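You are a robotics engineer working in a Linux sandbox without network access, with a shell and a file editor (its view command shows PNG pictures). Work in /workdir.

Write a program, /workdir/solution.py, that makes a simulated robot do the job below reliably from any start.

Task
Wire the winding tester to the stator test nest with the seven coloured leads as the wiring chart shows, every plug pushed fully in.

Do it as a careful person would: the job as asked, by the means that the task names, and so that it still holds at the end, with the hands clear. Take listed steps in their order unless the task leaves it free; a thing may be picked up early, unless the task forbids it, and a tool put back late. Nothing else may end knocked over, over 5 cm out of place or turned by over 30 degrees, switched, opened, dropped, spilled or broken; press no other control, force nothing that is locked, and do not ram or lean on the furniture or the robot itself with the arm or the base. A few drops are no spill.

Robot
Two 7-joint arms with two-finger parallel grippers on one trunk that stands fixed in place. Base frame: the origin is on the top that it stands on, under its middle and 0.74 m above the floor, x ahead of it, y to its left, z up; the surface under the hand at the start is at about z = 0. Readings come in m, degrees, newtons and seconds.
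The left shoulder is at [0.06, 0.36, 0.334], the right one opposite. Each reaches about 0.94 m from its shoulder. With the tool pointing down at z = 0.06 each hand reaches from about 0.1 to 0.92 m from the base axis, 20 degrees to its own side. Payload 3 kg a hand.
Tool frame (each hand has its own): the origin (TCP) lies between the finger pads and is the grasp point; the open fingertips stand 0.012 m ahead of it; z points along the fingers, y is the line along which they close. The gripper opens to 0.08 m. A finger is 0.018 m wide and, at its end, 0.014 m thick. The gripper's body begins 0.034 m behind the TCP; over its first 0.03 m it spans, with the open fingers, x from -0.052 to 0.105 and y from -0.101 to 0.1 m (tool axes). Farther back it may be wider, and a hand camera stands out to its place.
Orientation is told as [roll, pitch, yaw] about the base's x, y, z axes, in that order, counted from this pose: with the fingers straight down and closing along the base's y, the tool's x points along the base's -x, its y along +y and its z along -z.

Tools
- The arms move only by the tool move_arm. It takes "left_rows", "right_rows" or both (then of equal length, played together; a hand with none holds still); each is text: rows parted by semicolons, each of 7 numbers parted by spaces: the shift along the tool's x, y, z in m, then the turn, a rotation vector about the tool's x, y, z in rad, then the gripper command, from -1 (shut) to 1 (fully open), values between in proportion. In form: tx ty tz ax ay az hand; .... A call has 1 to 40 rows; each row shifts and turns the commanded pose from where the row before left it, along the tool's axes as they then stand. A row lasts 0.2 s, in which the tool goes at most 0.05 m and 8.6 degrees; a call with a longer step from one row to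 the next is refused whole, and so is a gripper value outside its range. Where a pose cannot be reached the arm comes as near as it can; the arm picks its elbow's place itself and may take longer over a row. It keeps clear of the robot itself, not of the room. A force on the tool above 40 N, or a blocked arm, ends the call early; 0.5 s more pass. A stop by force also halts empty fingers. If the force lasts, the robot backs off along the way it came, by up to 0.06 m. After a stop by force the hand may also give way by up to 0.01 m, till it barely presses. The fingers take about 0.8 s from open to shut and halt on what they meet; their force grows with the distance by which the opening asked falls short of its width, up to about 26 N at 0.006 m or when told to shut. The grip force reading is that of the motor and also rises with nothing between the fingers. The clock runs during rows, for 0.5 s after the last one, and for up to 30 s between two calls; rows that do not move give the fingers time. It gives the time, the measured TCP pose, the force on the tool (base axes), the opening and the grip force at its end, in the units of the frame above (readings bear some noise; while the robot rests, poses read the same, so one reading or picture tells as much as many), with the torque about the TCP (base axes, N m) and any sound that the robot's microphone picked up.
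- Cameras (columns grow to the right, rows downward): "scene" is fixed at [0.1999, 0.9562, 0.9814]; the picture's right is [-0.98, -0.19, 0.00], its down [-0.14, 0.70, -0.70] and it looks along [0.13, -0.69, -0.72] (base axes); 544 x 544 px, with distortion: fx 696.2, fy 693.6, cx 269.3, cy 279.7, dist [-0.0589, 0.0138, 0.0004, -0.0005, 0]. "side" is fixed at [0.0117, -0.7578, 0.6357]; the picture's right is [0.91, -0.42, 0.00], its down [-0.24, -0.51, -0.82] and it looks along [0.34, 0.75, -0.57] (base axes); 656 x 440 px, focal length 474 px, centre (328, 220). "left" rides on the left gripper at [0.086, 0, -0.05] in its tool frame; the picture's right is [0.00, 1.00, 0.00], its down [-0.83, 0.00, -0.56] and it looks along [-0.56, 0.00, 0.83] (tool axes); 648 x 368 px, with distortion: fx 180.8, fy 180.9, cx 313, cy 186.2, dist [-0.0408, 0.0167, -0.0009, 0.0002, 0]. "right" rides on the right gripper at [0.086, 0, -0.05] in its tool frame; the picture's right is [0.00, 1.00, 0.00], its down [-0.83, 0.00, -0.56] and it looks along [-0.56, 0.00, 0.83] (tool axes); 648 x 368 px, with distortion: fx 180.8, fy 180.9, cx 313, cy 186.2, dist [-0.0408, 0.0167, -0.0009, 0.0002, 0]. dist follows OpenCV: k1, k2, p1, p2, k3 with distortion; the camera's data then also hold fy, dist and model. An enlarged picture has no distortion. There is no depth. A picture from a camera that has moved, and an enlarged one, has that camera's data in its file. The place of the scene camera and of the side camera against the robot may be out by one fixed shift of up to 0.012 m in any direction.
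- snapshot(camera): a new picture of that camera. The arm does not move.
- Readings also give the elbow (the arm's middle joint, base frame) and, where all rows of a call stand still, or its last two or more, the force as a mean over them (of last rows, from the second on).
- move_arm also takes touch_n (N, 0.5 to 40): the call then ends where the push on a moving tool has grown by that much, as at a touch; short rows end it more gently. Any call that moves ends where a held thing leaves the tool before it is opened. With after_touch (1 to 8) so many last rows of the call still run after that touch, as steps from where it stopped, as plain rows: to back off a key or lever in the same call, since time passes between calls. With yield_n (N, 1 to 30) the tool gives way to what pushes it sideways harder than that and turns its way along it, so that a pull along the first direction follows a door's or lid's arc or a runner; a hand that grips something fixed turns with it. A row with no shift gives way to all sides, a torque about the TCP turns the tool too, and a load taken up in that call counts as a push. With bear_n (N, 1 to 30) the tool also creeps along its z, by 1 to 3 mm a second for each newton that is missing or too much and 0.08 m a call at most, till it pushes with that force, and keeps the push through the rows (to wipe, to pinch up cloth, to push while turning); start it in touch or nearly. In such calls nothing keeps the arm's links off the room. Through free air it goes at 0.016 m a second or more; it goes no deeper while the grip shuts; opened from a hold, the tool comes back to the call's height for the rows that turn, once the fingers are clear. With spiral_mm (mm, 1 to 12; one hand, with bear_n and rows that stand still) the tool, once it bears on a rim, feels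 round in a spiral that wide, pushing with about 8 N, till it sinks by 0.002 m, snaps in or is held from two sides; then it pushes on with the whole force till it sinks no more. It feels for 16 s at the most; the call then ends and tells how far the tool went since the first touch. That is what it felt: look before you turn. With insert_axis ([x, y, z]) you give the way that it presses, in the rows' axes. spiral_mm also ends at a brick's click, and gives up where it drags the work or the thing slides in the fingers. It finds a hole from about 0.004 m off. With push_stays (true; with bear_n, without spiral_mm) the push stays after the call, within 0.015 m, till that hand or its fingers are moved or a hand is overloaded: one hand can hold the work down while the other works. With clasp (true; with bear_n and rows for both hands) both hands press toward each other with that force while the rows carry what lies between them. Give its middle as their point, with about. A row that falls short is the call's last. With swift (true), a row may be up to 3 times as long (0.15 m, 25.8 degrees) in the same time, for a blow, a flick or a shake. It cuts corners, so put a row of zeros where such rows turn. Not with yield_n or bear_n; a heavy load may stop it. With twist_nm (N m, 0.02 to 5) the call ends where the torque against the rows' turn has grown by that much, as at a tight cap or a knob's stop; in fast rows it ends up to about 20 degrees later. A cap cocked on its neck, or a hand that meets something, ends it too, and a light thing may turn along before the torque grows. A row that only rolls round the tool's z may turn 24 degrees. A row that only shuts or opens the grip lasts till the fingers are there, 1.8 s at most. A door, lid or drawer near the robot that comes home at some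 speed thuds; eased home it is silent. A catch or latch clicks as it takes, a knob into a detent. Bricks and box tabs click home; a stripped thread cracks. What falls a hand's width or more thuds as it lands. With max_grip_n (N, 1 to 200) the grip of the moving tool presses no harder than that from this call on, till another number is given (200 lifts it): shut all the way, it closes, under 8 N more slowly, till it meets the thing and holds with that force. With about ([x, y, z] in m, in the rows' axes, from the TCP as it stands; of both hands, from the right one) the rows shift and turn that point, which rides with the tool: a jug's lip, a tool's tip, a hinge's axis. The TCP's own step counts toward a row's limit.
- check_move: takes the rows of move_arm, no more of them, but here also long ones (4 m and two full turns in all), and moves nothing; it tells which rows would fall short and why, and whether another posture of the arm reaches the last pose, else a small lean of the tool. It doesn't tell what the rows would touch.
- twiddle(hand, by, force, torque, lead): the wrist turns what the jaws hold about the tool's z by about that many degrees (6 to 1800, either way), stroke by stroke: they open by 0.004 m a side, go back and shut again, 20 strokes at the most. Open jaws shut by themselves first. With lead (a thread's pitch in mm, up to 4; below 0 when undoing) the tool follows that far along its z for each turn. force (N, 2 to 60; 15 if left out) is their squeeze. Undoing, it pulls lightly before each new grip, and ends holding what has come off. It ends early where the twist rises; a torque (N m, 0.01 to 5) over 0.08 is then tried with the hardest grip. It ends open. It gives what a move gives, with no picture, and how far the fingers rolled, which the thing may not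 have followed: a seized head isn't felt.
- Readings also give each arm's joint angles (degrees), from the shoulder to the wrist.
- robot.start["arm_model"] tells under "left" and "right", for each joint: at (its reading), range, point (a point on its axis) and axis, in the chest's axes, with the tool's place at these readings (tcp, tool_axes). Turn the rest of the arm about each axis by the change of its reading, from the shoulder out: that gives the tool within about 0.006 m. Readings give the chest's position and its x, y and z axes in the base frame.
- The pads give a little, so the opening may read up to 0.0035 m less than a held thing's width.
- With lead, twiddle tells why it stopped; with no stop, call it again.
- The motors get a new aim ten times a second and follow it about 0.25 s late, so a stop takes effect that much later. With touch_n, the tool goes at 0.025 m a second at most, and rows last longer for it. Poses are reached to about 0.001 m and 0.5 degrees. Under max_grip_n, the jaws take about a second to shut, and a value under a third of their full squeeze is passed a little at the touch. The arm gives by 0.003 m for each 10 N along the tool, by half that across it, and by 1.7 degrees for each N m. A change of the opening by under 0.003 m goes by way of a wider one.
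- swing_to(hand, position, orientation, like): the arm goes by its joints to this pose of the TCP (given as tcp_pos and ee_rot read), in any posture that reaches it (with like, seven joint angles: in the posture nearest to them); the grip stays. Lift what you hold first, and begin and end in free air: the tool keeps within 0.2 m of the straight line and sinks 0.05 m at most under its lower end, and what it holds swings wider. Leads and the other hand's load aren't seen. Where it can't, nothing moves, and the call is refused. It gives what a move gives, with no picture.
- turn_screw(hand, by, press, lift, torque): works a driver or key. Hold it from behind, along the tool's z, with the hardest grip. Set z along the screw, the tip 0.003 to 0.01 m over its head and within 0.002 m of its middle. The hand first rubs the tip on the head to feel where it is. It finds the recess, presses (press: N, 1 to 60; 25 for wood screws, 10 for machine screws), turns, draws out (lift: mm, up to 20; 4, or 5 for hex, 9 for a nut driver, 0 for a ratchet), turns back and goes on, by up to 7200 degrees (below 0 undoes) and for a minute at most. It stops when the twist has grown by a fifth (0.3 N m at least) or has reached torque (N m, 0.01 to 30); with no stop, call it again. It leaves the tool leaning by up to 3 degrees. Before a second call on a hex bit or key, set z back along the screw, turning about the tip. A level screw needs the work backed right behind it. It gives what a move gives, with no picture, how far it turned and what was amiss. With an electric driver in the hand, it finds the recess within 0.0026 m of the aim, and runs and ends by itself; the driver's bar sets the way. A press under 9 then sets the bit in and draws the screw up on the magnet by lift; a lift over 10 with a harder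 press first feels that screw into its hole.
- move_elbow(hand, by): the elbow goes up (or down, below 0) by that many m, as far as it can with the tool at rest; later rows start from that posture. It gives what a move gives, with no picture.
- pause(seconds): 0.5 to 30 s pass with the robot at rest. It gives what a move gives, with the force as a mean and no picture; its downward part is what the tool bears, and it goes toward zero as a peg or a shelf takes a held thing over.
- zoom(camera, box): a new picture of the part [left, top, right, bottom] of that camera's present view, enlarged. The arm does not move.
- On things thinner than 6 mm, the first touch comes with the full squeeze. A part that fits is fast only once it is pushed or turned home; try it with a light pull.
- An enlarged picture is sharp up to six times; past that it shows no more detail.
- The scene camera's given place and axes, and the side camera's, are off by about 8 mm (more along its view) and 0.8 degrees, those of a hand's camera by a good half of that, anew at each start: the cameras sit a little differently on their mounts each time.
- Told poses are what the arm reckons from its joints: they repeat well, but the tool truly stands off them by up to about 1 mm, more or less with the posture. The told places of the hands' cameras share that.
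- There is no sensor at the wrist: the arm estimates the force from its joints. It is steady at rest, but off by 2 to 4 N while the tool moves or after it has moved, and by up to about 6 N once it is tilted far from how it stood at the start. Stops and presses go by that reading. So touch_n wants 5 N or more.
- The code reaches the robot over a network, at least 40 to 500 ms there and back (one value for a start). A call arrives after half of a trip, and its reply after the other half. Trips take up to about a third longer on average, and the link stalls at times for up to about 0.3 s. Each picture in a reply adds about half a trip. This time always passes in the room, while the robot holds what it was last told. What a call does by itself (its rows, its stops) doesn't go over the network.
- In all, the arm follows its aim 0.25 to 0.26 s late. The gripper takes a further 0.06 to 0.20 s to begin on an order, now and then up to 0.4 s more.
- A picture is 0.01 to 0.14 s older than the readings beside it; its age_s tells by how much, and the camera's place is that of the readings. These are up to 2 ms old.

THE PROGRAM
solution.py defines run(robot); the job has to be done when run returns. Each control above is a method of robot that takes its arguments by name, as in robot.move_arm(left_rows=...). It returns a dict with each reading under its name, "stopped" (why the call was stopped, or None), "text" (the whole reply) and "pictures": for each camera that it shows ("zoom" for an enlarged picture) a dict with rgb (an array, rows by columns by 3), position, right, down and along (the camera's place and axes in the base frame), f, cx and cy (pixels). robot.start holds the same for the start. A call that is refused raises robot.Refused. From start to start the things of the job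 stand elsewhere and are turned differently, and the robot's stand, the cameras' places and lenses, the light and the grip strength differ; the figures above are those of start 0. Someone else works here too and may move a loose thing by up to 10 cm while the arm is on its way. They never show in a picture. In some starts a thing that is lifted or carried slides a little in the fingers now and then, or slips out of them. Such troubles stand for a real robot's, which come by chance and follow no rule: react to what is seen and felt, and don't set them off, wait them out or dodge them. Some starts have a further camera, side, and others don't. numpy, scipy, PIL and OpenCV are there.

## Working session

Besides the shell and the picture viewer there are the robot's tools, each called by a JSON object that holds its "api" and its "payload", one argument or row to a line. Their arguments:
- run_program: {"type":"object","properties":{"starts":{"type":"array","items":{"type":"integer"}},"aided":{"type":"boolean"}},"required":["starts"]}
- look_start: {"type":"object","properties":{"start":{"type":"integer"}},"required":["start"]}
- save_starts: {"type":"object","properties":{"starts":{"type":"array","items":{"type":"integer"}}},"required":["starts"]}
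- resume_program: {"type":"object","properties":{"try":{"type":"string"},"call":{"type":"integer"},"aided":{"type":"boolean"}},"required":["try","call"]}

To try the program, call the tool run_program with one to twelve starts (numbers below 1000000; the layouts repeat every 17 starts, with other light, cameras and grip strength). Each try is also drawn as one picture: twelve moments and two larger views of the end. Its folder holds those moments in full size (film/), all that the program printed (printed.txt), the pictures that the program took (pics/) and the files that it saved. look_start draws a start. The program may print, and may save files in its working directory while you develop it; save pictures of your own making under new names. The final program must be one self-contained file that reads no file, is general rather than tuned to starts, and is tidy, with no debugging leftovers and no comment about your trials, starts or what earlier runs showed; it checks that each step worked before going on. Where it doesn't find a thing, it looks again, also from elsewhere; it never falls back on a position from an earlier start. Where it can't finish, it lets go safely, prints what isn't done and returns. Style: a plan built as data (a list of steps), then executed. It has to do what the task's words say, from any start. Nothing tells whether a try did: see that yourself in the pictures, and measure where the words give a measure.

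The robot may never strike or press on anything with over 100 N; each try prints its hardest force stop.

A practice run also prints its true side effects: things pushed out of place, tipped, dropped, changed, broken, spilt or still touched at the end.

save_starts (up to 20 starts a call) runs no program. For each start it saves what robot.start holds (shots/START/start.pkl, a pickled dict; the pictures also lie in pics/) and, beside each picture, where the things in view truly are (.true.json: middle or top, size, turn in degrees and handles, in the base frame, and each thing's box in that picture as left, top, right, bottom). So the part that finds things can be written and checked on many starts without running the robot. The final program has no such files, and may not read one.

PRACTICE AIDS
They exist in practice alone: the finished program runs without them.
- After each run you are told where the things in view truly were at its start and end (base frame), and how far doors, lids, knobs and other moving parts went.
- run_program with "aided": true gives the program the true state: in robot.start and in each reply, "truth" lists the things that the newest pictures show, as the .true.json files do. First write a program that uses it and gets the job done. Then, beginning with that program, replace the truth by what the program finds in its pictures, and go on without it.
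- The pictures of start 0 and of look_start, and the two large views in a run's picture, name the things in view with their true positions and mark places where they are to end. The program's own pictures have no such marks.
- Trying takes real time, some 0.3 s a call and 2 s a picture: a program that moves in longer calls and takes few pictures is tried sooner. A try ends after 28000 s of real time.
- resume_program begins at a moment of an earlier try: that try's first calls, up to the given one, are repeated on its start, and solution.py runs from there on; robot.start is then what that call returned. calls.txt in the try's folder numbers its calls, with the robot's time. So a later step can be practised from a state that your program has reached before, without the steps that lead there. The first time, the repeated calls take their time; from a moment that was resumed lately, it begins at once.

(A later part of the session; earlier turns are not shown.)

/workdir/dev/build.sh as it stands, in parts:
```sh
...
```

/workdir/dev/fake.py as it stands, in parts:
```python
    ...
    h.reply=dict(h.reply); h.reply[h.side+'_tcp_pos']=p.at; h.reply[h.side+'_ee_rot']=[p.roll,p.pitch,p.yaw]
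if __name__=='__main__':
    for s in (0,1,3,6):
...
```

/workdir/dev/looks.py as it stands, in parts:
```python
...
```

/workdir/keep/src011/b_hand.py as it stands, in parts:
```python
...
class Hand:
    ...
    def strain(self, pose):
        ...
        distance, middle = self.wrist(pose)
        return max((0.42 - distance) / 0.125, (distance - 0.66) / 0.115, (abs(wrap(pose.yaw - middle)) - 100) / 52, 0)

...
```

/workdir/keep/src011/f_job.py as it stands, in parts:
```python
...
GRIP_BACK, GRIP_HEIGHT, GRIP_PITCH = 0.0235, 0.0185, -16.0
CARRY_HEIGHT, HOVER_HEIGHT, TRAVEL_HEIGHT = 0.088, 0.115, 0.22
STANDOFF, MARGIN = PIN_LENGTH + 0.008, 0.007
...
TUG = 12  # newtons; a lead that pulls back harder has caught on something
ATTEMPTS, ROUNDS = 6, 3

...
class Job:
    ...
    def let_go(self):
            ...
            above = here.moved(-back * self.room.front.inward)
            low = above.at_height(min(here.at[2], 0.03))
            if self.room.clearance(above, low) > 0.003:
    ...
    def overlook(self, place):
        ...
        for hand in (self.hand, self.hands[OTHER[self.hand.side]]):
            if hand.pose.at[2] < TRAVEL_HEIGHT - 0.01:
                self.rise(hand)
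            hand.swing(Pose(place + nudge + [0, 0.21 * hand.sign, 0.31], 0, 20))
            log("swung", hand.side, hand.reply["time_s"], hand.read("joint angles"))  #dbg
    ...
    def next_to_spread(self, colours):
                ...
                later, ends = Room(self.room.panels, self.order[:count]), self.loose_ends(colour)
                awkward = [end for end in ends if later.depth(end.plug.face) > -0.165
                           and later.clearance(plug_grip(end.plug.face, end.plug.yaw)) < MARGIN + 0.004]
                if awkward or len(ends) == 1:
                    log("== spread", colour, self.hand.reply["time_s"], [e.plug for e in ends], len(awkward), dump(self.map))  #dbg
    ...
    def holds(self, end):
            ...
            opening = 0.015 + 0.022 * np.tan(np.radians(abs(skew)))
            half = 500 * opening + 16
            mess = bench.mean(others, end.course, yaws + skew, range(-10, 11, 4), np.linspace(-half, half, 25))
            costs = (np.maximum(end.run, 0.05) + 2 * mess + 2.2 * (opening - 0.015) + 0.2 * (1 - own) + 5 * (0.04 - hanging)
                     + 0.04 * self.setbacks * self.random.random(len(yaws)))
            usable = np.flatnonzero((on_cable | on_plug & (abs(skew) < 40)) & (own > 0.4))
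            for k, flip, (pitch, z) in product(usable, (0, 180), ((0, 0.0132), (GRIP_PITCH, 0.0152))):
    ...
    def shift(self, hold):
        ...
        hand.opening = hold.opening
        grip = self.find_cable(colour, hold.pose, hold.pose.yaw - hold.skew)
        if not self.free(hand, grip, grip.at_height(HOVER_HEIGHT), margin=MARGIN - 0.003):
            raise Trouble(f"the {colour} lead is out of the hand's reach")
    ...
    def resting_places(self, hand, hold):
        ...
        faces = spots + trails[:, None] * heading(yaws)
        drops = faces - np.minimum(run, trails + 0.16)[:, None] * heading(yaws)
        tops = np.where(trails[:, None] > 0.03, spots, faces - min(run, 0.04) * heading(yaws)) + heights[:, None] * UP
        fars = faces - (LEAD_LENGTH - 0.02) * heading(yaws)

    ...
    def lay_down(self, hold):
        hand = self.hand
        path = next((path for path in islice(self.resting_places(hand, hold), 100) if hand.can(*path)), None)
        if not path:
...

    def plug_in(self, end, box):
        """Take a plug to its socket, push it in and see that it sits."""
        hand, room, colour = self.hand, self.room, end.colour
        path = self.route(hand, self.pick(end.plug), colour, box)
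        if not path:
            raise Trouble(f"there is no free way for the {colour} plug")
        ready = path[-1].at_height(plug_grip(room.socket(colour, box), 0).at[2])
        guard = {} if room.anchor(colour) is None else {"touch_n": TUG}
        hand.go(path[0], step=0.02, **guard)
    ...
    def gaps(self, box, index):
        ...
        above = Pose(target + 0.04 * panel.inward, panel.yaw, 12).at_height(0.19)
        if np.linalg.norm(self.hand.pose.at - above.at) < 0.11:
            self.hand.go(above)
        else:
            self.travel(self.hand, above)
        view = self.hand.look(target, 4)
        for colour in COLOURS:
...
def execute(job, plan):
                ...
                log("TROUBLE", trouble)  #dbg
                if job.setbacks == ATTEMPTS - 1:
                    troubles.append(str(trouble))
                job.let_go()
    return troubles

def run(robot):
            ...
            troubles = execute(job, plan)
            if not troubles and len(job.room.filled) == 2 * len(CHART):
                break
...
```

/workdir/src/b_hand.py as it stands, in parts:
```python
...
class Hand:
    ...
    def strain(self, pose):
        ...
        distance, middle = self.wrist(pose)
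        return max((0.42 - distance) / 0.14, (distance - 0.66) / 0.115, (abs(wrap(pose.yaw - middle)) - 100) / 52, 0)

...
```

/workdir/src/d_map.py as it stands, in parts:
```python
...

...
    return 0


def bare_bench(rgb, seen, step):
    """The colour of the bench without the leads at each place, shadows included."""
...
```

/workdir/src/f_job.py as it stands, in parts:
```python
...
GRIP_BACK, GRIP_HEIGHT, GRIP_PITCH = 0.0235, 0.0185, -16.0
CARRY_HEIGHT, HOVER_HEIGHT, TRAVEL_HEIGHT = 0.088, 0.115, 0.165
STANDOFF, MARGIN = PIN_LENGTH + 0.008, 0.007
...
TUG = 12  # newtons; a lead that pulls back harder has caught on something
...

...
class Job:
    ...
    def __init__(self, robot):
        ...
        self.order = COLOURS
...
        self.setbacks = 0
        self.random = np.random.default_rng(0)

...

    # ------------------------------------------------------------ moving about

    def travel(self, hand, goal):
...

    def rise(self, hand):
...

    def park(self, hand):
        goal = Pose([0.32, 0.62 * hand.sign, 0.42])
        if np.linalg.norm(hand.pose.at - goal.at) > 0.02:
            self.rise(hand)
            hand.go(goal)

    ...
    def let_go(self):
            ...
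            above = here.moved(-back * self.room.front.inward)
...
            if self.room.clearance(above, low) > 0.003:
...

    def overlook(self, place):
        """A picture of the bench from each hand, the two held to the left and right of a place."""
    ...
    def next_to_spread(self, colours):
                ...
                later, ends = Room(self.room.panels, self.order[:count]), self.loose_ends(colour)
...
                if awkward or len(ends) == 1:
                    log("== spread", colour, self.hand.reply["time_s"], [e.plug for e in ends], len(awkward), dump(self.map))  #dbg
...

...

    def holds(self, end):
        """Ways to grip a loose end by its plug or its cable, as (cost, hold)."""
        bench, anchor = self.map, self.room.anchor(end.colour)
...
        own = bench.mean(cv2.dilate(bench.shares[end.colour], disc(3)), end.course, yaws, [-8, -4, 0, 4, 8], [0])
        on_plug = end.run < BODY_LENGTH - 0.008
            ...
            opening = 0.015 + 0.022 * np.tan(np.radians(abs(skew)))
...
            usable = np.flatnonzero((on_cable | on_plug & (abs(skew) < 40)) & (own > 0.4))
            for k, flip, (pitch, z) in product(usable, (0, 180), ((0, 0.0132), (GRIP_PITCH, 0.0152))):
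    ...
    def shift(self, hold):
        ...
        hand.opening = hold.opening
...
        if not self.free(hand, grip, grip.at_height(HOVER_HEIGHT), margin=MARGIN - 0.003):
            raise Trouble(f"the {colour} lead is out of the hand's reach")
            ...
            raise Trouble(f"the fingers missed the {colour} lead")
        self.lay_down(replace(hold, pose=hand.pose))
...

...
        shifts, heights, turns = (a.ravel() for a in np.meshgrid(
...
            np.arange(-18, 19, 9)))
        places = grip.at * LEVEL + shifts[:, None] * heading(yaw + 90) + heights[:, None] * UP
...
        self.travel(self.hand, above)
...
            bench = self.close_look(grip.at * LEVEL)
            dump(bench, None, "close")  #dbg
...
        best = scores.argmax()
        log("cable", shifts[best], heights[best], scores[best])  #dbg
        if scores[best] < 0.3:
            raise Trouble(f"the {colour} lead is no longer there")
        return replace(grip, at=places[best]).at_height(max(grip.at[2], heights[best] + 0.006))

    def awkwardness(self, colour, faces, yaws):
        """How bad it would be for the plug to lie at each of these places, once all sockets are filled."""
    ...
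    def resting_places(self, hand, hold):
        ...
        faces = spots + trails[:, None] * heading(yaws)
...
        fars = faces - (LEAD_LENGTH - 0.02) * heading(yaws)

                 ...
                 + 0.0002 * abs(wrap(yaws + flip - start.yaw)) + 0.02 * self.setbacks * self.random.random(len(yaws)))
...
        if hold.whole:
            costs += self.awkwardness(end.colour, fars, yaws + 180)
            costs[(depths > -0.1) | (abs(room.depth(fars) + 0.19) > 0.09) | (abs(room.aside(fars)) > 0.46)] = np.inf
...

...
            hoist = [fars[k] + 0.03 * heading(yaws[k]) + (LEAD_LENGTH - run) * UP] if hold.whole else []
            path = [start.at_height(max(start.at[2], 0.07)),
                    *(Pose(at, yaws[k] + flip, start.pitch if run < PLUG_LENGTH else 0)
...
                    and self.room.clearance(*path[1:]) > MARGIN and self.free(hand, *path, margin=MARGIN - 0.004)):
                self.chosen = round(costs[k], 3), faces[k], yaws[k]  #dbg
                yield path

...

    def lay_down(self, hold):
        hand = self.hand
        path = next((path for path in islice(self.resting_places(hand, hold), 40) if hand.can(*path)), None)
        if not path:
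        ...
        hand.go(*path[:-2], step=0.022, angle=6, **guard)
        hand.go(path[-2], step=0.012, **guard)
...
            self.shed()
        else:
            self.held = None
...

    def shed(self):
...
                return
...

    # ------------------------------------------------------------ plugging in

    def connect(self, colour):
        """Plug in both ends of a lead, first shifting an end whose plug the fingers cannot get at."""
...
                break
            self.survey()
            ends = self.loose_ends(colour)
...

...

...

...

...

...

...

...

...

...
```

View /workdir/pics/m.png

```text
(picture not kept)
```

```bash
cd /workdir; cp -r src keep/src011; cat > /tmp/patch.py <<'E'
import re
def sub(path, old, new):
    s = open(path).read()
    assert s.count(old) == 1, (path, s.count(old), old)
    open(path, 'w').write(s.replace(old, new))
def method(path, name, new):
    s = open(path).read()
    m = re.search(r'    def %s\(.*?(?=\n    def |\n    # ---|\n\n\n)' % name, s, re.S)
    assert m, name
    tail = '\n' if m.group(0).endswith('\n') else ''
    open(path, 'w').write(s[:m.start()] + new.strip('\n') + tail + s[m.end():])
J, H, M, R = '/workdir/src/f_job.py', '/workdir/src/b_hand.py', '/workdir/src/d_map.py', '/workdir/src/c_room.py'
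E
cat > /tmp/p1.py <<'E'
exec(open('/tmp/patch.py').read())
sub(H, '(0.42 - distance) / 0.125', '(0.42 - distance) / 0.14')
sub(J, '0.088, 0.115, 0.22', '0.088, 0.115, 0.165')
sub(J, 'ATTEMPTS, ROUNDS = 6, 3', 'ATTEMPTS, ROUNDS, TIME_LIMIT = 5, 3, 2700')
sub(J, '''        self.setbacks = 0
''', '''        self.bad_spots = {colour: [] for colour in COLOURS}
        self.setbacks = 0
''')
sub(J, '''    # ------------------------------------------------------------ moving about
''', '''    def out_of_time(self):
        return self.hand.reply["time_s"] > TIME_LIMIT

    # ------------------------------------------------------------ moving about
''')
method(J, 'rise', '''
    def rise(self, hand):
        """Up into free air, and ahead of the shoulders."""
        x, y, z = hand.pose.at
        if z < 0.22:
            hand.move(hand.pose.at_height(max(z, TRAVEL_HEIGHT)), replace(hand.pose, at=[max(x, 0.28), y, 0.23]))
''')
sub(J, '''            if hand.pose.at[2] < TRAVEL_HEIGHT - 0.01:
                self.rise(hand)
''', '''            self.rise(hand)
''')
sub(J, '''            low = above.at_height(min(here.at[2], 0.03))''', '''            low = above.at_height(min(here.at[2], 0.045))''')

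sub(J, '''                awkward = [end for end in ends if later.depth(end.plug.face) > -0.165
                           and later.clearance(plug_grip(end.plug.face, end.plug.yaw)) < MARGIN + 0.004]
''', '''                awkward = [end for end in ends if self.hemmed_in(end, later)]
''')
sub(J, '''    def holds(self, end):
''', '''    def hemmed_in(self, end, room):
        """Whether the hand would not fit at a plug, or the only hand that reaches its socket could not grip it."""
        grip, hands = plug_grip(end.plug.face, end.plug.yaw), self.hands_for(end)
        return (room.depth(end.plug.face) > -0.165 and room.clearance(grip) < MARGIN + 0.004
                or len(hands) == 1 and hands[0].strain(grip) > 0.95)

    def holds(self, end):
''')
sub(J, '''        yaws, others = bearing(-np.gradient(end.course, axis=0)), bench.others(end.colour)
''', '''        yaws, others = bearing(-np.gradient(end.course, axis=0)), bench.others(end.colour) + 2 * bench.bulky(end.colour)
''')
sub(J, '''            half = 500 * opening + 16
            mess = bench.mean(others, end.course, yaws + skew, range(-10, 11, 4), np.linspace(-half, half, 25))
            costs = (np.maximum(end.run, 0.05) + 2 * mess + 2.2 * (opening - 0.015) + 0.2 * (1 - own) + 5 * (0.04 - hanging)
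                     + 0.04 * self.setbacks * self.random.random(len(yaws)))
''', '''            mess = np.where(on_plug, *(bench.mean(others, end.course, yaws + skew, range(-10, 11, 4), np.linspace(-half, half, 25))
                                       for half in (500 * opening + 21, 500 * opening + 16)))
            costs = (np.where(on_plug, 0.03, end.run) + 2 * mess + 2.2 * (opening - 0.015) + 0.2 * (1 - own)
                     + 5 * (0.04 - hanging) + 0.04 * self.setbacks * self.random.random(len(yaws)))
''')
sub(J, '''        grip = self.find_cable(colour, hold.pose, hold.pose.yaw - hold.skew)
''', '''        grip = self.find_cable(hold)
''')
sub(J, '''        self.lay_down(replace(hold, pose=hand.pose))
''', '''        self.lay_down(replace(hold, pose=hand.pose))
        self.bad_spots[colour].append(hold.end.course[0])
''')
method(J, 'find_cable', '''
    def find_cable(self, hold):
        """The hold's pose, set on the lead as two close pictures show it: a cable may arch above the bench."""
        colour, grip, yaw = hold.end.colour, hold.pose, hold.pose.yaw - hold.skew
        shifts, heights, turns = (a.ravel() for a in np.meshgrid(
            np.arange(-0.025, 0.0251, 0.0005), np.arange(0.002, 0.04, 0.0015) if hold.run > PLUG_LENGTH else [PLUG_RADIUS],
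            np.arange(-18, 19, 9)))
        places = grip.at * LEVEL + shifts[:, None] * heading(yaw + 90) + heights[:, None] * UP
        scores, across = -4 * abs(shifts) - 3 * heights, np.linspace(-1, 1, 5) * (2.5 if hold.run > PLUG_LENGTH else 6)
        above = grip.at_height(0.135)
        beside = max((above.moved(aside * heading(yaw + 90)) for aside in (0.045, -0.045)),
                     key=lambda pose: min(self.room.clearance(pose), 0.03) - 0.03 * self.hand.strain(pose))
        self.travel(self.hand, above)
        for pose in (above, beside)[:1 + int(hold.run > PLUG_LENGTH)]:
            if pose is beside:
                self.hand.move(pose)
            bench = self.close_look(grip.at * LEVEL)
            dump(bench, None, "close")  #dbg
            share = bench.mean(bench.shares[colour], bench.flatten(places, bench.views[0]), yaw + turns, range(-10, 11, 4), across)
            scores += share / (1 + int(hold.run > PLUG_LENGTH))
        best = scores.argmax()
        log("cable", shifts[best], heights[best], scores[best])  #dbg
        if scores[best] < 0.3:
            raise Trouble(f"the {colour} lead is no longer there")
        return replace(grip, at=places[best]).at_height(max(grip.at[2], heights[best] + 0.006))
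''')
sub(J, '''        drops = faces - np.minimum(run, trails + 0.16)[:, None] * heading(yaws)
        tops = np.where(trails[:, None] > 0.03, spots, faces - min(run, 0.04) * heading(yaws)) + heights[:, None] * UP
''', '''        drops = faces - np.minimum(0.8 * run, trails + 0.11)[:, None] * heading(yaws)
        tops = np.where(trails[:, None] > 0.03, spots, faces - min(0.8 * run, 0.04) * heading(yaws)) + heights[:, None] * UP
''')
sub(J, '''        if hold.whole:
            costs += self.awk''', '''        for spot in self.bad_spots[end.colour]:
            costs += 0.04 * ramp(np.linalg.norm(faces - spot, axis=1), 0.08, 0)
        if hold.whole:
            costs += self.awk''')
s = open(J).read()
a, b = s.index('        for k in np.argsort(costs)[:min('), s.index('    def lay_down')
open(J, 'w').write(s[:a] + '''
        # A cable is let go while it hangs: pressed onto the bench, it would spring up over the finger pads.
        low = 0.026 if run < PLUG_LENGTH else np.clip(0.02 + 0.5 * run, 0.05, 0.08)
        takers = self.hands_for(end)
        for k in np.argsort(costs)[:min(np.isfinite(costs).sum(), 4000)]:
            hoist = [fars[k] + 0.03 * heading(yaws[k]) + (LEAD_LENGTH - run) * UP] if hold.whole else []
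            path = [start.at_height(max(start.at[2], 0.07)),
                    *(Pose(at, yaws[k] + flip, start.pitch if run < PLUG_LENGTH else 0)
                      for at in (*hoist, tops[k], drops[k] + min(low, heights[k]) * UP, drops[k] + 0.14 * UP))]
            if (max(hand.strain(pose) for pose in path[1:]) < 0.9 and abs(hand.unwound(path[1]).yaw - hand.unwound(start).yaw) < 150
                    and any(self.at_ease(taker, end, faces[k], yaws[k]) for taker in takers)
                    and self.room.clearance(*path[1:]) > MARGIN and self.free(hand, *path, margin=MARGIN - 0.004)):
                self.chosen = round(costs[k], 3), faces[k], yaws[k]  #dbg
                yield path

    def at_ease(self, hand, end, face, yaw):
        """Whether a hand could take the plug of a loose end to its socket from about this place."""
        grips = [plug_grip(face, yaw + skew) for skew in (0, -12, 12)]
        return all(hand.strain(grip) < 0.8 for grip in grips) and self.route(hand, grips[0], end) is not None

''' + s[b:])
sub(J, 'islice(self.resting_places(hand, hold), 100)', 'islice(self.resting_places(hand, hold), 40)')
sub(J, '''        hand.go(path[-2], step=0.012, **guard)
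        self.shed()
''', '''        hand.go(path[-2], step=0.012, **guard)
        if hold.run > PLUG_LENGTH:
            self.shed()
        else:
            self.held = None
            hand.grip(0.035)
''')
method(J, 'shed', '''
    def shed(self):
        """Open wide and rise; slip out sideways from under a cable that stays hanging on a finger."""
        hand, self.held = self.hand, None
        hand.grip(FULL_OPENING)
        for ahead in (0.03, -0.02, 0.03, None):
            hand.move(hand.pose.at_height(0.14), step=0.02, touch_n=TUG)
            side = hanging_side(hand.look(hand.pose.at, 2))
            log("shed", ahead, side, hand.pose.at)  #dbg
            if not side or ahead is None:
                return
            low = hand.pose.at_height(0.035)
            beside = low.moved(0.05 * side * heading(low.yaw + 90) + ahead * heading(low.yaw))
            if self.free(hand, low, beside, beside.at_height(0.14), margin=0.003):
                hand.move(low, beside, step=0.01, touch_n=TUG)
''')
sub(M, '''def bare_bench(''', '''def hanging_side(view):
    """The side (1 or -1 along the tool's y) on which a cable passes close by the open fingers, or 0."""
    xs, ys = np.meshgrid(np.arange(0.016, 0.032, 0.0005), np.arange(-0.076, 0.076, 0.0005))
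    rgb = view.sample(view.tool.at + np.stack([xs, ys, np.full_like(xs, 0.012)], -1) @ view.tool.axes.T)
    for share in lead_colours(rgb, np.median(rgb, axis=(0, 1))).values():
        thick, broad = (cv2.morphologyEx(share, cv2.MORPH_OPEN, np.ones((size, size), np.uint8)) for size in (7, 21))
        cable = thick - cv2.dilate(broad, disc(25)) > 0.5
        if cable.any(0).all():
            return 1 if ys[cable].mean() > 0 else -1
    return 0


def bare_bench(''')

method(J, 'connect', '''
    def connect(self, colour):
        """Plug in both ends of a lead, first shifting an end whose plug the fingers cannot get at."""
        for count in range(7):
            if not self.room.open_boxes(colour) or self.out_of_time():
                break
            self.survey()
            ends = self.loose_ends(colour)
            log("==", colour, self.hand.reply["time_s"], [(e.plug, len(e.course)) for e in ends], dump(self.map))  #dbg
            if not ends:
                raise Trouble(f"the {colour} lead is not in view")
            # A socket that only one hand reaches comes first, while the lead can still be laid anywhere.
            ends = [end for end in ends if len(self.hands_for(end)) == 1 and self.setbacks % 2 == 0] or ends
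            stubborn = count == 0 and self.setbacks % 3 == 2
            if not stubborn and (end := self.choose_plug(ends)):
                self.plug_in(end)
            elif hold := self.choose_hold(ends):
                self.shift(hold)
            else:
                raise Trouble(f"neither hand can get at the {colour} lead")
        if self.room.open_boxes(colour):
            raise Trouble(f"the {colour} lead does not come to lie where its plug can be gripped")

    def box_for(self, end):
        """The box that a loose end goes to: the lead's left end to the left one."""
        room = self.room
        leftward = room.aside(end.course[0]) - room.aside(end.course[-1])
        return max(room.open_boxes(end.colour), key=lambda box: leftward * room.aside(room.panels[box].middle))

    def ready_pose(self, end):
        """Where the hand holds an end's plug right in front of its socket."""
        panel = self.room.panels[box := self.box_for(end)]
        return plug_grip(self.room.socket(end.colour, box) - STANDOFF * panel.inward, panel.yaw)

    def hands_for(self, end):
        """The hands that reach an end's socket."""
        return [hand for hand in self.hands.values() if hand.strain(self.ready_pose(end)) < 0.95]
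''')
method(J, 'route', '''
    def route(self, hand, grip, end):
        """The way from a plug on the bench to the air in front of its socket, or None."""
        room, anchor, ready = self.room, self.room.anchor(end.colour), self.ready_pose(end)
        if hand not in self.hands_for(end) or not self.free(hand, grip, grip.at_height(TRAVEL_HEIGHT), margin=MARGIN + 0.002):
            return None
        # Lanes along the panels, by depth and the hand's pitch; the last one passes the hand's own shoulder.
        lanes = [(-0.19, GRIP_PITCH), (-0.15, GRIP_PITCH), (-0.13, GRIP_PITCH), (-0.1, GRIP_PITCH), (-0.09, 2)]
        for z, (depth, pitch) in product((CARRY_HEIGHT, 0.135), lanes if anchor is None else lanes[2:]):
            lifted = grip.at_height(z)
            entry, before = (replace(pose, at=room.place(depth, room.aside(pose.at), z), pitch=pitch) for pose in (grip, ready))
            if anchor is not None and np.linalg.norm(entry.at - anchor) > CABLE_LENGTH - 0.02:
                entry = entry.moved((lifted.at - entry.at) / 2 + 0.1 * (anchor - entry.at) * LEVEL)
            entries = [lifted] * int(room.depth(grip.at) < depth) + [entry, replace(entry, yaw=ready.yaw)]
            for path in ([lifted, entry, before, ready.at_height(CARRY_HEIGHT)] for entry in entries):
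                if self.free(hand, *path):
                    return path
        return None
''')
method(J, 'choose_plug', '''
    def choose_plug(self, ends):
        """An end whose plug can be taken as it lies, or None; the hand for it is brought in."""
        options = []
        for end, hand in product((end for end in ends if end.plug and self.lies_free(self.map, end.plug)), self.hands.values()):
            grip = plug_grip(end.plug.face, end.plug.yaw)
            if path := self.route(hand, grip, end):
                swing = abs(hand.unwound(grip).yaw - hand.unwound(path[-1]).yaw)
                cost = (hand.strain(grip) + 2 * hand.strain(path[-1]) + swing / 100 - 8 * self.room.depth(grip.at)
                        + self.setbacks * self.random.random())
                options.append((cost, hand, end, [grip.at_height(TRAVEL_HEIGHT), grip, *path]))
        for _, hand, end, path in sorted(options, key=lambda option: option[0]):
            self.approach(hand)
            if hand.can(*path):
                return end
        return None
''')
sub(J, '''    def plug_in(self, end, box):''', '''    def plug_in(self, end):''')
sub(J, '''        hand, room, colour = self.hand, self.room, end.colour
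        path = self.route(hand, self.pick(end.plug), colour, box)
        if not path:
            raise Trouble(f"there is no free way for the {colour} plug")
        ready = path[-1].at_height(plug_grip(room.socket(colour, box), 0).at[2])
''', '''        hand, room, colour, box, ready = self.hand, self.room, end.colour, self.box_for(end), self.ready_pose(end)
        planned = self.route(hand, plug_grip(end.plug.face, end.plug.yaw), end)
        grip = self.pick(end.plug)
        path = self.route(hand, grip, end) or [grip.at_height(planned[0].at[2]), *planned]
        log("route", hand.side, *path[1:3])  #dbg
''')
sub(J, '''        if np.linalg.norm(self.hand.pose.at - above.at) < 0.11:
            self.hand.go(above)
        else:
            self.travel(self.hand, above)
''', '''        if self.hand.strain(above) > 0.95:
            self.approach(self.hands[OTHER[self.hand.side]])
        self.travel(self.hand, above)
''')
sub(J, '''                if job.setbacks == ATTEMPTS - 1:
                    troubles.append(str(trouble))
                job.let_go()
''', '''                job.let_go()
                if job.setbacks == ATTEMPTS - 1 or job.out_of_time():
                    troubles.append(str(trouble))
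                    break
''')
sub(J, '''            if not troubles and len(job.room.filled) == 2 * len(CHART):''', '''            if not troubles and len(job.room.filled) == 2 * len(CHART) or job.out_of_time():''')
E
python3 /tmp/p1.py && dev/build.sh && cat > /tmp/hang.py <<'E'
import sys,ast; sys.path.insert(0,'/workdir/dev')
from off import *
import runinfo
n=0
for run in ['011_start%d'%s for s in (1,6,11,10,13,5)]:
    fs=runinfo.zooms(run); ls=[ast.literal_eval(l) for l in open(f'/workdir/runs/{run}/looks.txt')]
    runs=[]
    for l in open(f'/workdir/runs/{run}/log.txt'):
        if l.startswith('shift'): cur=float(l.split(')')[-1].split()[0])
        if l.startswith('hover'): cur=0
        if l.startswith('shed'): runs.append((cur,float(l.split()[2])))
    for f,(r,old) in zip([f for f,l in zip(fs,ls) if l[0]=='shed'],runs):
        if r<0.046: continue
        n+=1; s=hanging_side(view(f))
        if s or old>=0.5: print(f[9:],r,s,old)
print(n)
E
python3 /tmp/hang.py | tee /tmp/h.txt; python3 dev/mont.py 5 0.52 $(grep png /tmp/h.txt | cut -d' ' -f1 | head -25)
```

```text
1404 solution.py
runs/011_start11/pics/293_zoom.png 0.086 1 0.0
runs/011_start10/pics/288_zoom.png 0.15 -1 0.0
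runs/011_start13/pics/1258_zoom.png 0.15 0 0.9137
runs/011_start13/pics/1263_zoom.png 0.15 0 1.0
runs/011_start13/pics/1268_zoom.png 0.15 0 1.0
runs/011_start13/pics/1420_zoom.png 0.062 0 1.0
runs/011_start13/pics/1425_zoom.png 0.062 0 1.0
runs/011_start13/pics/1430_zoom.png 0.062 0 1.0
runs/011_start5/pics/1648_zoom.png 0.062 -1 0.0
runs/011_start5/pics/1694_zoom.png 0.07 -1 0.0
runs/011_start5/pics/5808_zoom.png 0.118 1 0.6928
runs/011_start5/pics/5813_zoom.png 0.118 -1 0.0
runs/011_start5/pics/5879_zoom.png 0.07 -1 1.0
runs/011_start5/pics/5884_zoom.png 0.07 -1 0.0
199
```

View /workdir/pics/m.png

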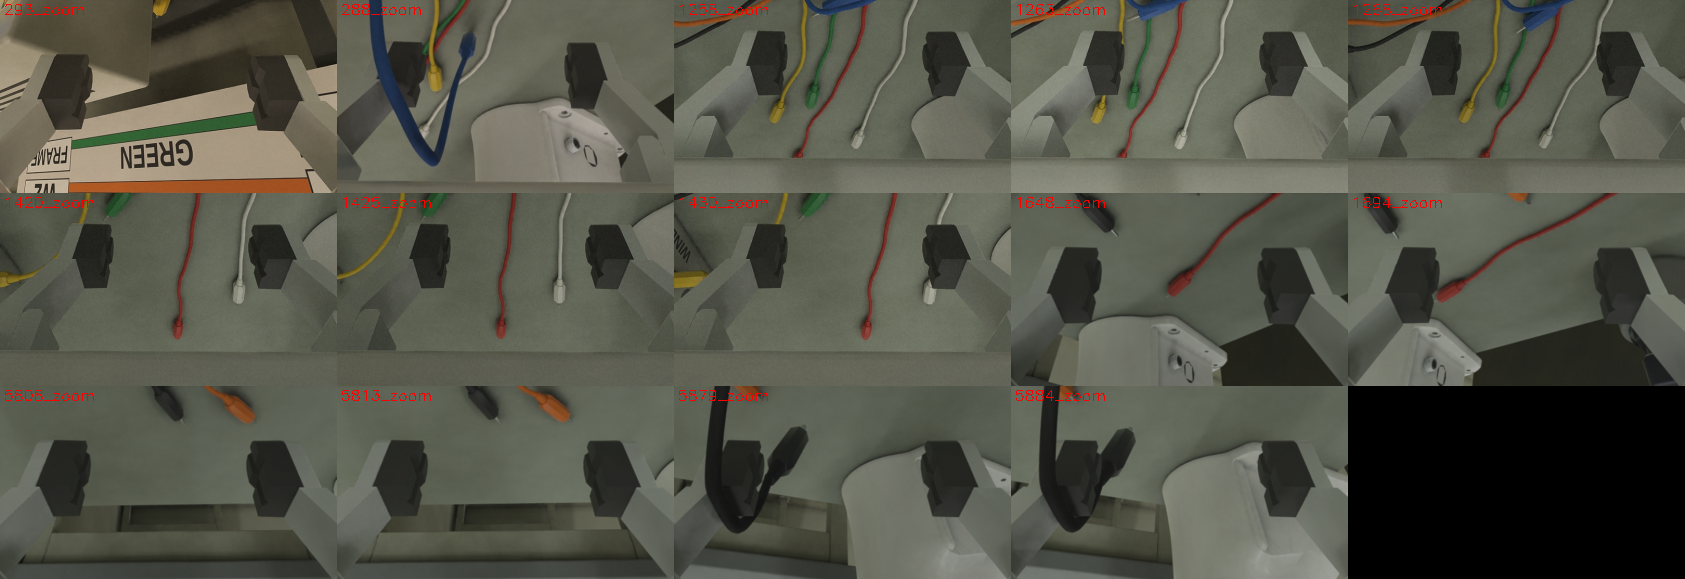

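```bash
cd /workdir; python3 dev/looks.py 011_start11 | grep -B2 -A2 '269_zoom' | cut -c1-110; python3 dev/mont.py 3 0.8 runs/011_start11/pics/269_zoom.png runs/011_start11/pics/27[2-4]_zoom.png runs/011_start10/pics/518_zoom.png; cat > dev/fake2.py <<'E'
import sys,ast; sys.path.insert(0,'/workdir/dev')
from fake import *
def job_at(run,start,mapname,filled):
    room,mounts=runinfo.info(run,globals())
    fs=runinfo.zooms(run); ls=[ast.literal_eval(l) for l in open(f'/workdir/runs/{run}/looks.txt')]
    ov=[(f,l) for f,l in zip(fs,ls) if l[0]=='overlook'][2:]
    k=0
    for l in open(f'/workdir/runs/{run}/log.txt'):
        if l.startswith('swung'): k+=1
        if mapname in l: break
    views=[view(f,mounts[l[1]],l[6]) for f,l in ov[k-4:k-2]]
    room.filled=set(filled)
    j=Job(R(start)); j.room=room; j.map=Map(views,room,room.place(-0.17,0),np.array([0.27,0.6]),0.001); j.map.shown=[]
    j.survey=lambda:None
    def approach(h): j.hand=h
    j.approach=approach
    for h in j.hands.values(): h.can=lambda *p:True; h.go=lambda *p,**k:None; h.grip=lambda o:0
    j.shed=lambda:None
    return j
def step(j,colour):
    t=time.time(); ends=j.loose_ends(colour); log('==',colour,[e.plug for e in ends],[[h.side for h in j.hands_for(e)] for e in ends])
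    ends=[e for e in ends if len(j.hands_for(e))==1] or ends
    if e:=j.choose_plug(ends): log('  take',j.hand.side,e.plug,j.box_for(e),j.route(j.hand,plug_grip(e.plug.face,e.plug.yaw),e)[1:3])
    elif hold:=j.choose_hold(ends):
        log('  hold',j.hand.side,hold.pose,hold.run,hold.flip,hold.skew); put(j.hand,hold.pose); j.held=colour; j.lay_down(hold)
    else: log('  nothing')
    print('  t %.1f'%(time.time()-t))
both=lambda *cs:[(c,b) for c in cs for b in LABELS]
if __name__=='__main__':
    off.log=lambda *a: None if a[0]=='lies' else log(*a)
    step(job_at('011_start13',13,'map_028',both('black','orange')),'blue')
    step(job_at('011_start11',11,'map_076',both(*[c for c in COLOURS if c!='white'])+[('white','tester')]),'white')
    step(job_at('011_start5',5,'map_757',both('red','yellow','blue','green')+[(c,'tester') for c in ('white','black','orange')]),'black')
    step(job_at('011_start10',10,'map_045',both('black','blue')+[('orange','nest')]),'orange')
    j=job_at('011_start5',5,'map_001',[]); j.find_leads(); left=list(COLOURS)
    while True:
        t=time.time(); hold=j.next_to_spread(left)
        if not hold: break
        left.remove(hold.end.colour); log('  hold',j.hand.side,hold.pose,hold.run,hold.flip,hold.skew,hold.whole); put(j.hand,hold.pose); j.held=hold.end.colour; j.lay_down(hold); print('  t %.1f'%(time.time()-t))
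E
timeout 500 python3 dev/fake2.py | sed -E "s/[][']//g; s/, / /g; s/(^|[^0-9])0\.([0-9])/\1.\2/g" | cut -c1-190
```

```text
runs/011_start11/pics/256_zoom.png close_look left [0.3414, -0.3057, 0.1359] -104.7 -16.0 -0.2 0.0149 [0.3175,
runs/011_start11/pics/258_zoom.png close_look left [0.2936, -0.2918, 0.1347] -105.2 -16.0 0.5 0.0149 [0.3175, 
runs/011_start11/pics/269_zoom.png shed left [0.2664, -0.0707, 0.1297] -155.6 -0.1 -0.1 0.0558 [0.2664, -0.070
runs/011_start11/pics/272_zoom.png overlook left [0.3294, 0.1104, 0.3094] 0.1 20.0 -0.1 0.0555 [0.2844, 0.1104
runs/011_start11/pics/274_zoom.png overlook right [0.33, -0.3094, 0.3099] -0.1 19.8 -0.4 0.0186 [0.285, -0.309
== blue Plug(.2495 -.0385 y-108.5 s1.00) Plug(.331 .522 y92.5 s.99) left right left right
  take left Plug(.331 .522 y92.5 s.99) tester Pose(.3582 .4985 .088 y92.5 p2.0 r.0) Pose(.3582 .2717 .088 y-.0 p2.0 r.0)
  t .3
== white Plug(.1755 -.2583 y-86.7 s.98) left right
  hold left Pose(.1719 -.1964 .0132 y-86.7 p.0 r.0) .062 0 0
lay .007 .1678 -.2398 .0 -96.7256 Pose(.1724 -.2001 .088 y-96.7 p.0 r.0) Pose(.1736 -.1905 .051 y-96.7 p.0 r.0)
  t 1.0
== black Plug(.1866 .1996 y109.3 s.99) right
  take right Plug(.1866 .1996 y109.3 s.99) nest Pose(.3589 .1769 .088 y109.3 p2.0 r.0) Pose(.3569 -.4366 .088 y-.1 p2.0 r.0)
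  t .2
== orange Plug(.3829 .3699 y79.7 s.99) left right
  hold right Pose(.2973 .0814 .0132 y95.7 p.0 r.0) .302 0 28
lay .268 .3093 .1663 .0 70.1211 Pose(.2276 -.0596 .1172 y70.1 p.0 r.0) Pose(.2271 -.0609 .08 y70.1 p.0 r.0)
  t 1.9
order green orange yellow blue black white red map_001.jpg
== spread green .0 Plug(.3449 -.5998 y-97.1 s.99) Plug(.4144 -.0325 y88.3 s.99) 1 map_002.jpg
  hold right Pose(.3466 -.5859 .0152 y82.9 p-16.0 r.0) .014 180 0 True
lay .076 .3344 -.6005 .0 -77.1376 Pose(.2182 -.0916 .558 y102.9 p-16.0 r.0) Pose(.3319 -.5896 .088 y102.9 p-16.0 r.0) Pose(.3319 -.5896 .026 y102.9 p-16.0 r.0)
  t 3.5
== spread orange .0 Plug(.3486 .1703 y106.0 s.99) Plug(.4137 -.3664 y-51.9 s.89) 1 map_003.jpg
  hold left Pose(.3649 -.3056 .0152 y-17.9 p-16.0 r.0) .078 0 28 False
lay .154 .3971 .2393 .0 72.1369 Pose(.3849 .2012 .093 y72.1 p.0 r.0) Pose(.378 .1799 .059 y72.1 p.0 r.0)
  t 1.1
== spread yellow .0 Plug(.2878 .1785 y104.2 s1.00) Plug(.4336 -.3762 y-71.0 s.93) 1 map_004.jpg
  hold right Pose(.2912 .1649 .0132 y104.2 p.0 r.0) .014 0 0 True
lay .051 .3252 .2595 .0 74.1762 Pose(.1828 -.2427 .558 y74.2 p.0 r.0) Pose(.3221 .2488 .088 y74.2 p.0 r.0) Pose(.3221 .2488 .026 y74.2 p.0 r.0)
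  t 1.6
== spread blue .0 Plug(.2802 .0778 y98.9 s1.00) Plug(.3733 -.4864 y-74.6 s.98) 1 map_005.jpg
  hold right Pose(.3696 -.4729 .0152 y77.4 p-16.0 r.0) .014 180 -28 False
lay .094 .3466 -.5405 .0 -92.5955 Pose(.3471 -.5293 .088 y87.4 p-16.0 r.0) Pose(.3471 -.5293 .026 y87.4 p-16.0 r.0)
  t 1.0
== spread black .0 Plug(.21 .1214 y101.6 s1.00) Plug(.3105 -.4413 y-81.1 s.98) 1 map_006.jpg
  hold right Pose(.3083 -.4274 .0152 y98.9 p-16.0 r.0) .014 180 0 False
lay .13 .2743 -.6403 .0 -91.1193 Pose(.2745 -.6291 .088 y88.9 p-16.0 r.0) Pose(.2745 -.6291 .026 y88.9 p-16.0 r.0)
  t 1.2
== spread white .0 Plug(.2239 -.0021 y79.2 s1.00) Plug(.181 -.5665 y-86.7 s.95) 1 map_007.jpg
  hold right Pose(.1806 -.5605 .0152 y93.3 p-16.0 r.0) .006 180 0 False
lay .063 .2983 -.6404 .0 -66.7452 Pose(.2964 -.636 .088 y113.3 p-16.0 r.0) Pose(.2964 -.636 .026 y113.3 p-16.0 r.0)
  t 1.0
```

View /workdir/pics/m.png

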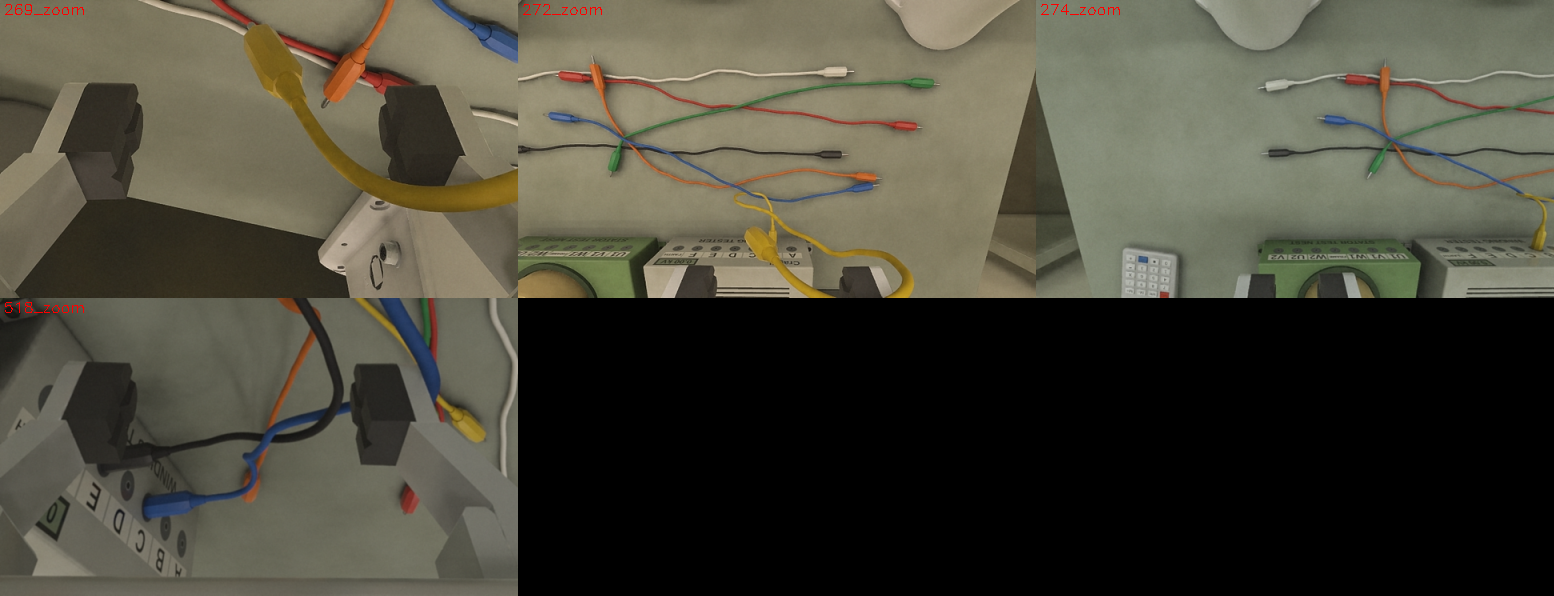

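```bash
cd /workdir; cat > /tmp/p2.py <<'E'
exec(open('/tmp/patch.py').read())
s = open(M).read()
a, b = s.index('def hanging_side'), s.index('def bare_bench')
open(M, 'w').write(s[:a] + '''def hanging_side(view, colour):
    """The side (1 or -1 along the tool's y) on which a cable hangs on the open fingers, or 0.

    So near the camera it shows as thick as a plug on the bench, and much longer.
    """
    pixels = np.stack(np.meshgrid(*map(np.arange, view.rgb.shape[1::-1])), -1)
    rays = np.dstack([(pixels - view.centre) / view.f, np.ones(pixels.shape[:2])]) @ view.axes.T
    clear = ~view.behind_hand(view.position + rays)
    shares = lead_colours(view.rgb, np.median(view.rgb[clear], axis=0))
    for name in sorted({colour, "red", "orange", "yellow", "blue"}):
        share = (shares[name] * clear > 0.5).astype(np.uint8)
        thick, broad = (cv2.morphologyEx(share, cv2.MORPH_OPEN, disc(view.f * size)) for size in (0.036, 0.16))
        for outline in cv2.findContours(thick & ~cv2.dilate(broad, disc(view.f * 0.1)), cv2.RETR_LIST, cv2.CHAIN_APPROX_NONE)[0]:
            if cv2.minEnclosingCircle(outline)[1] > 0.135 * view.f:
                return 1 if outline[..., 0].mean() > view.project(view.tool.at)[0] else -1
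    return 0


''' + s[b:])
sub(J, 'hand, self.held = self.hand, None\n        hand.grip(FULL', 'hand, colour, self.held = self.hand, self.held, None\n        hand.grip(FULL')
sub(J, 'hanging_side(hand.look(hand.pose.at, 2))', 'hanging_side(hand.look(hand.pose.at, 2), colour)')
E
python3 /tmp/p2.py; cat > /tmp/hang.py <<'E'
import sys,ast; sys.path.insert(0,'/workdir/dev')
from off import *
import runinfo
n=0
for run in ['011_start%d'%s for s in (1,6,11,10,13,5)]:
    fs=runinfo.zooms(run); ls=[ast.literal_eval(l) for l in open(f'/workdir/runs/{run}/looks.txt')]
    runs=[]
    for l in open(f'/workdir/runs/{run}/log.txt'):
        if l.startswith('=='): col=l.split()[2 if 'spread' in l else 1]
        if l.startswith('shift'): cur=float(l.split(')')[-1].split()[0])
        if l.startswith('hover'): cur=0
        if l.startswith('shed'): runs.append((cur,col))
    for f,(r,c) in zip([f for f,l in zip(fs,ls) if l[0]=='shed'],runs):
        if r<0.046: continue
        n+=1; s=hanging_side(view(f,opening=0.056),c)
        if s: print(f[9:],r,s,c)
print(n)
for run in ('016_start10','017_start10'): print([hanging_side(view(f),'blue') for f in runinfo.zooms(run)])
E
time python3 /tmp/hang.py | tee /tmp/h.txt; python3 dev/mont.py 5 0.52 $(grep png /tmp/h.txt | cut -d' ' -f1 | head -25)
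```

```text
runs/011_start10/pics/1912_zoom.png 0.07 1 white
runs/011_start5/pics/2369_zoom.png 0.094 1 black
runs/011_start5/pics/5808_zoom.png 0.118 -1 black
runs/011_start5/pics/5813_zoom.png 0.118 -1 black
runs/011_start5/pics/6055_zoom.png 0.062 1 white
199
[-1, -1, -1, 0, 1, 0]
[-1, -1, 0]
real	1m9.325s
user	1m7.548s
sys	0m2.172s
```

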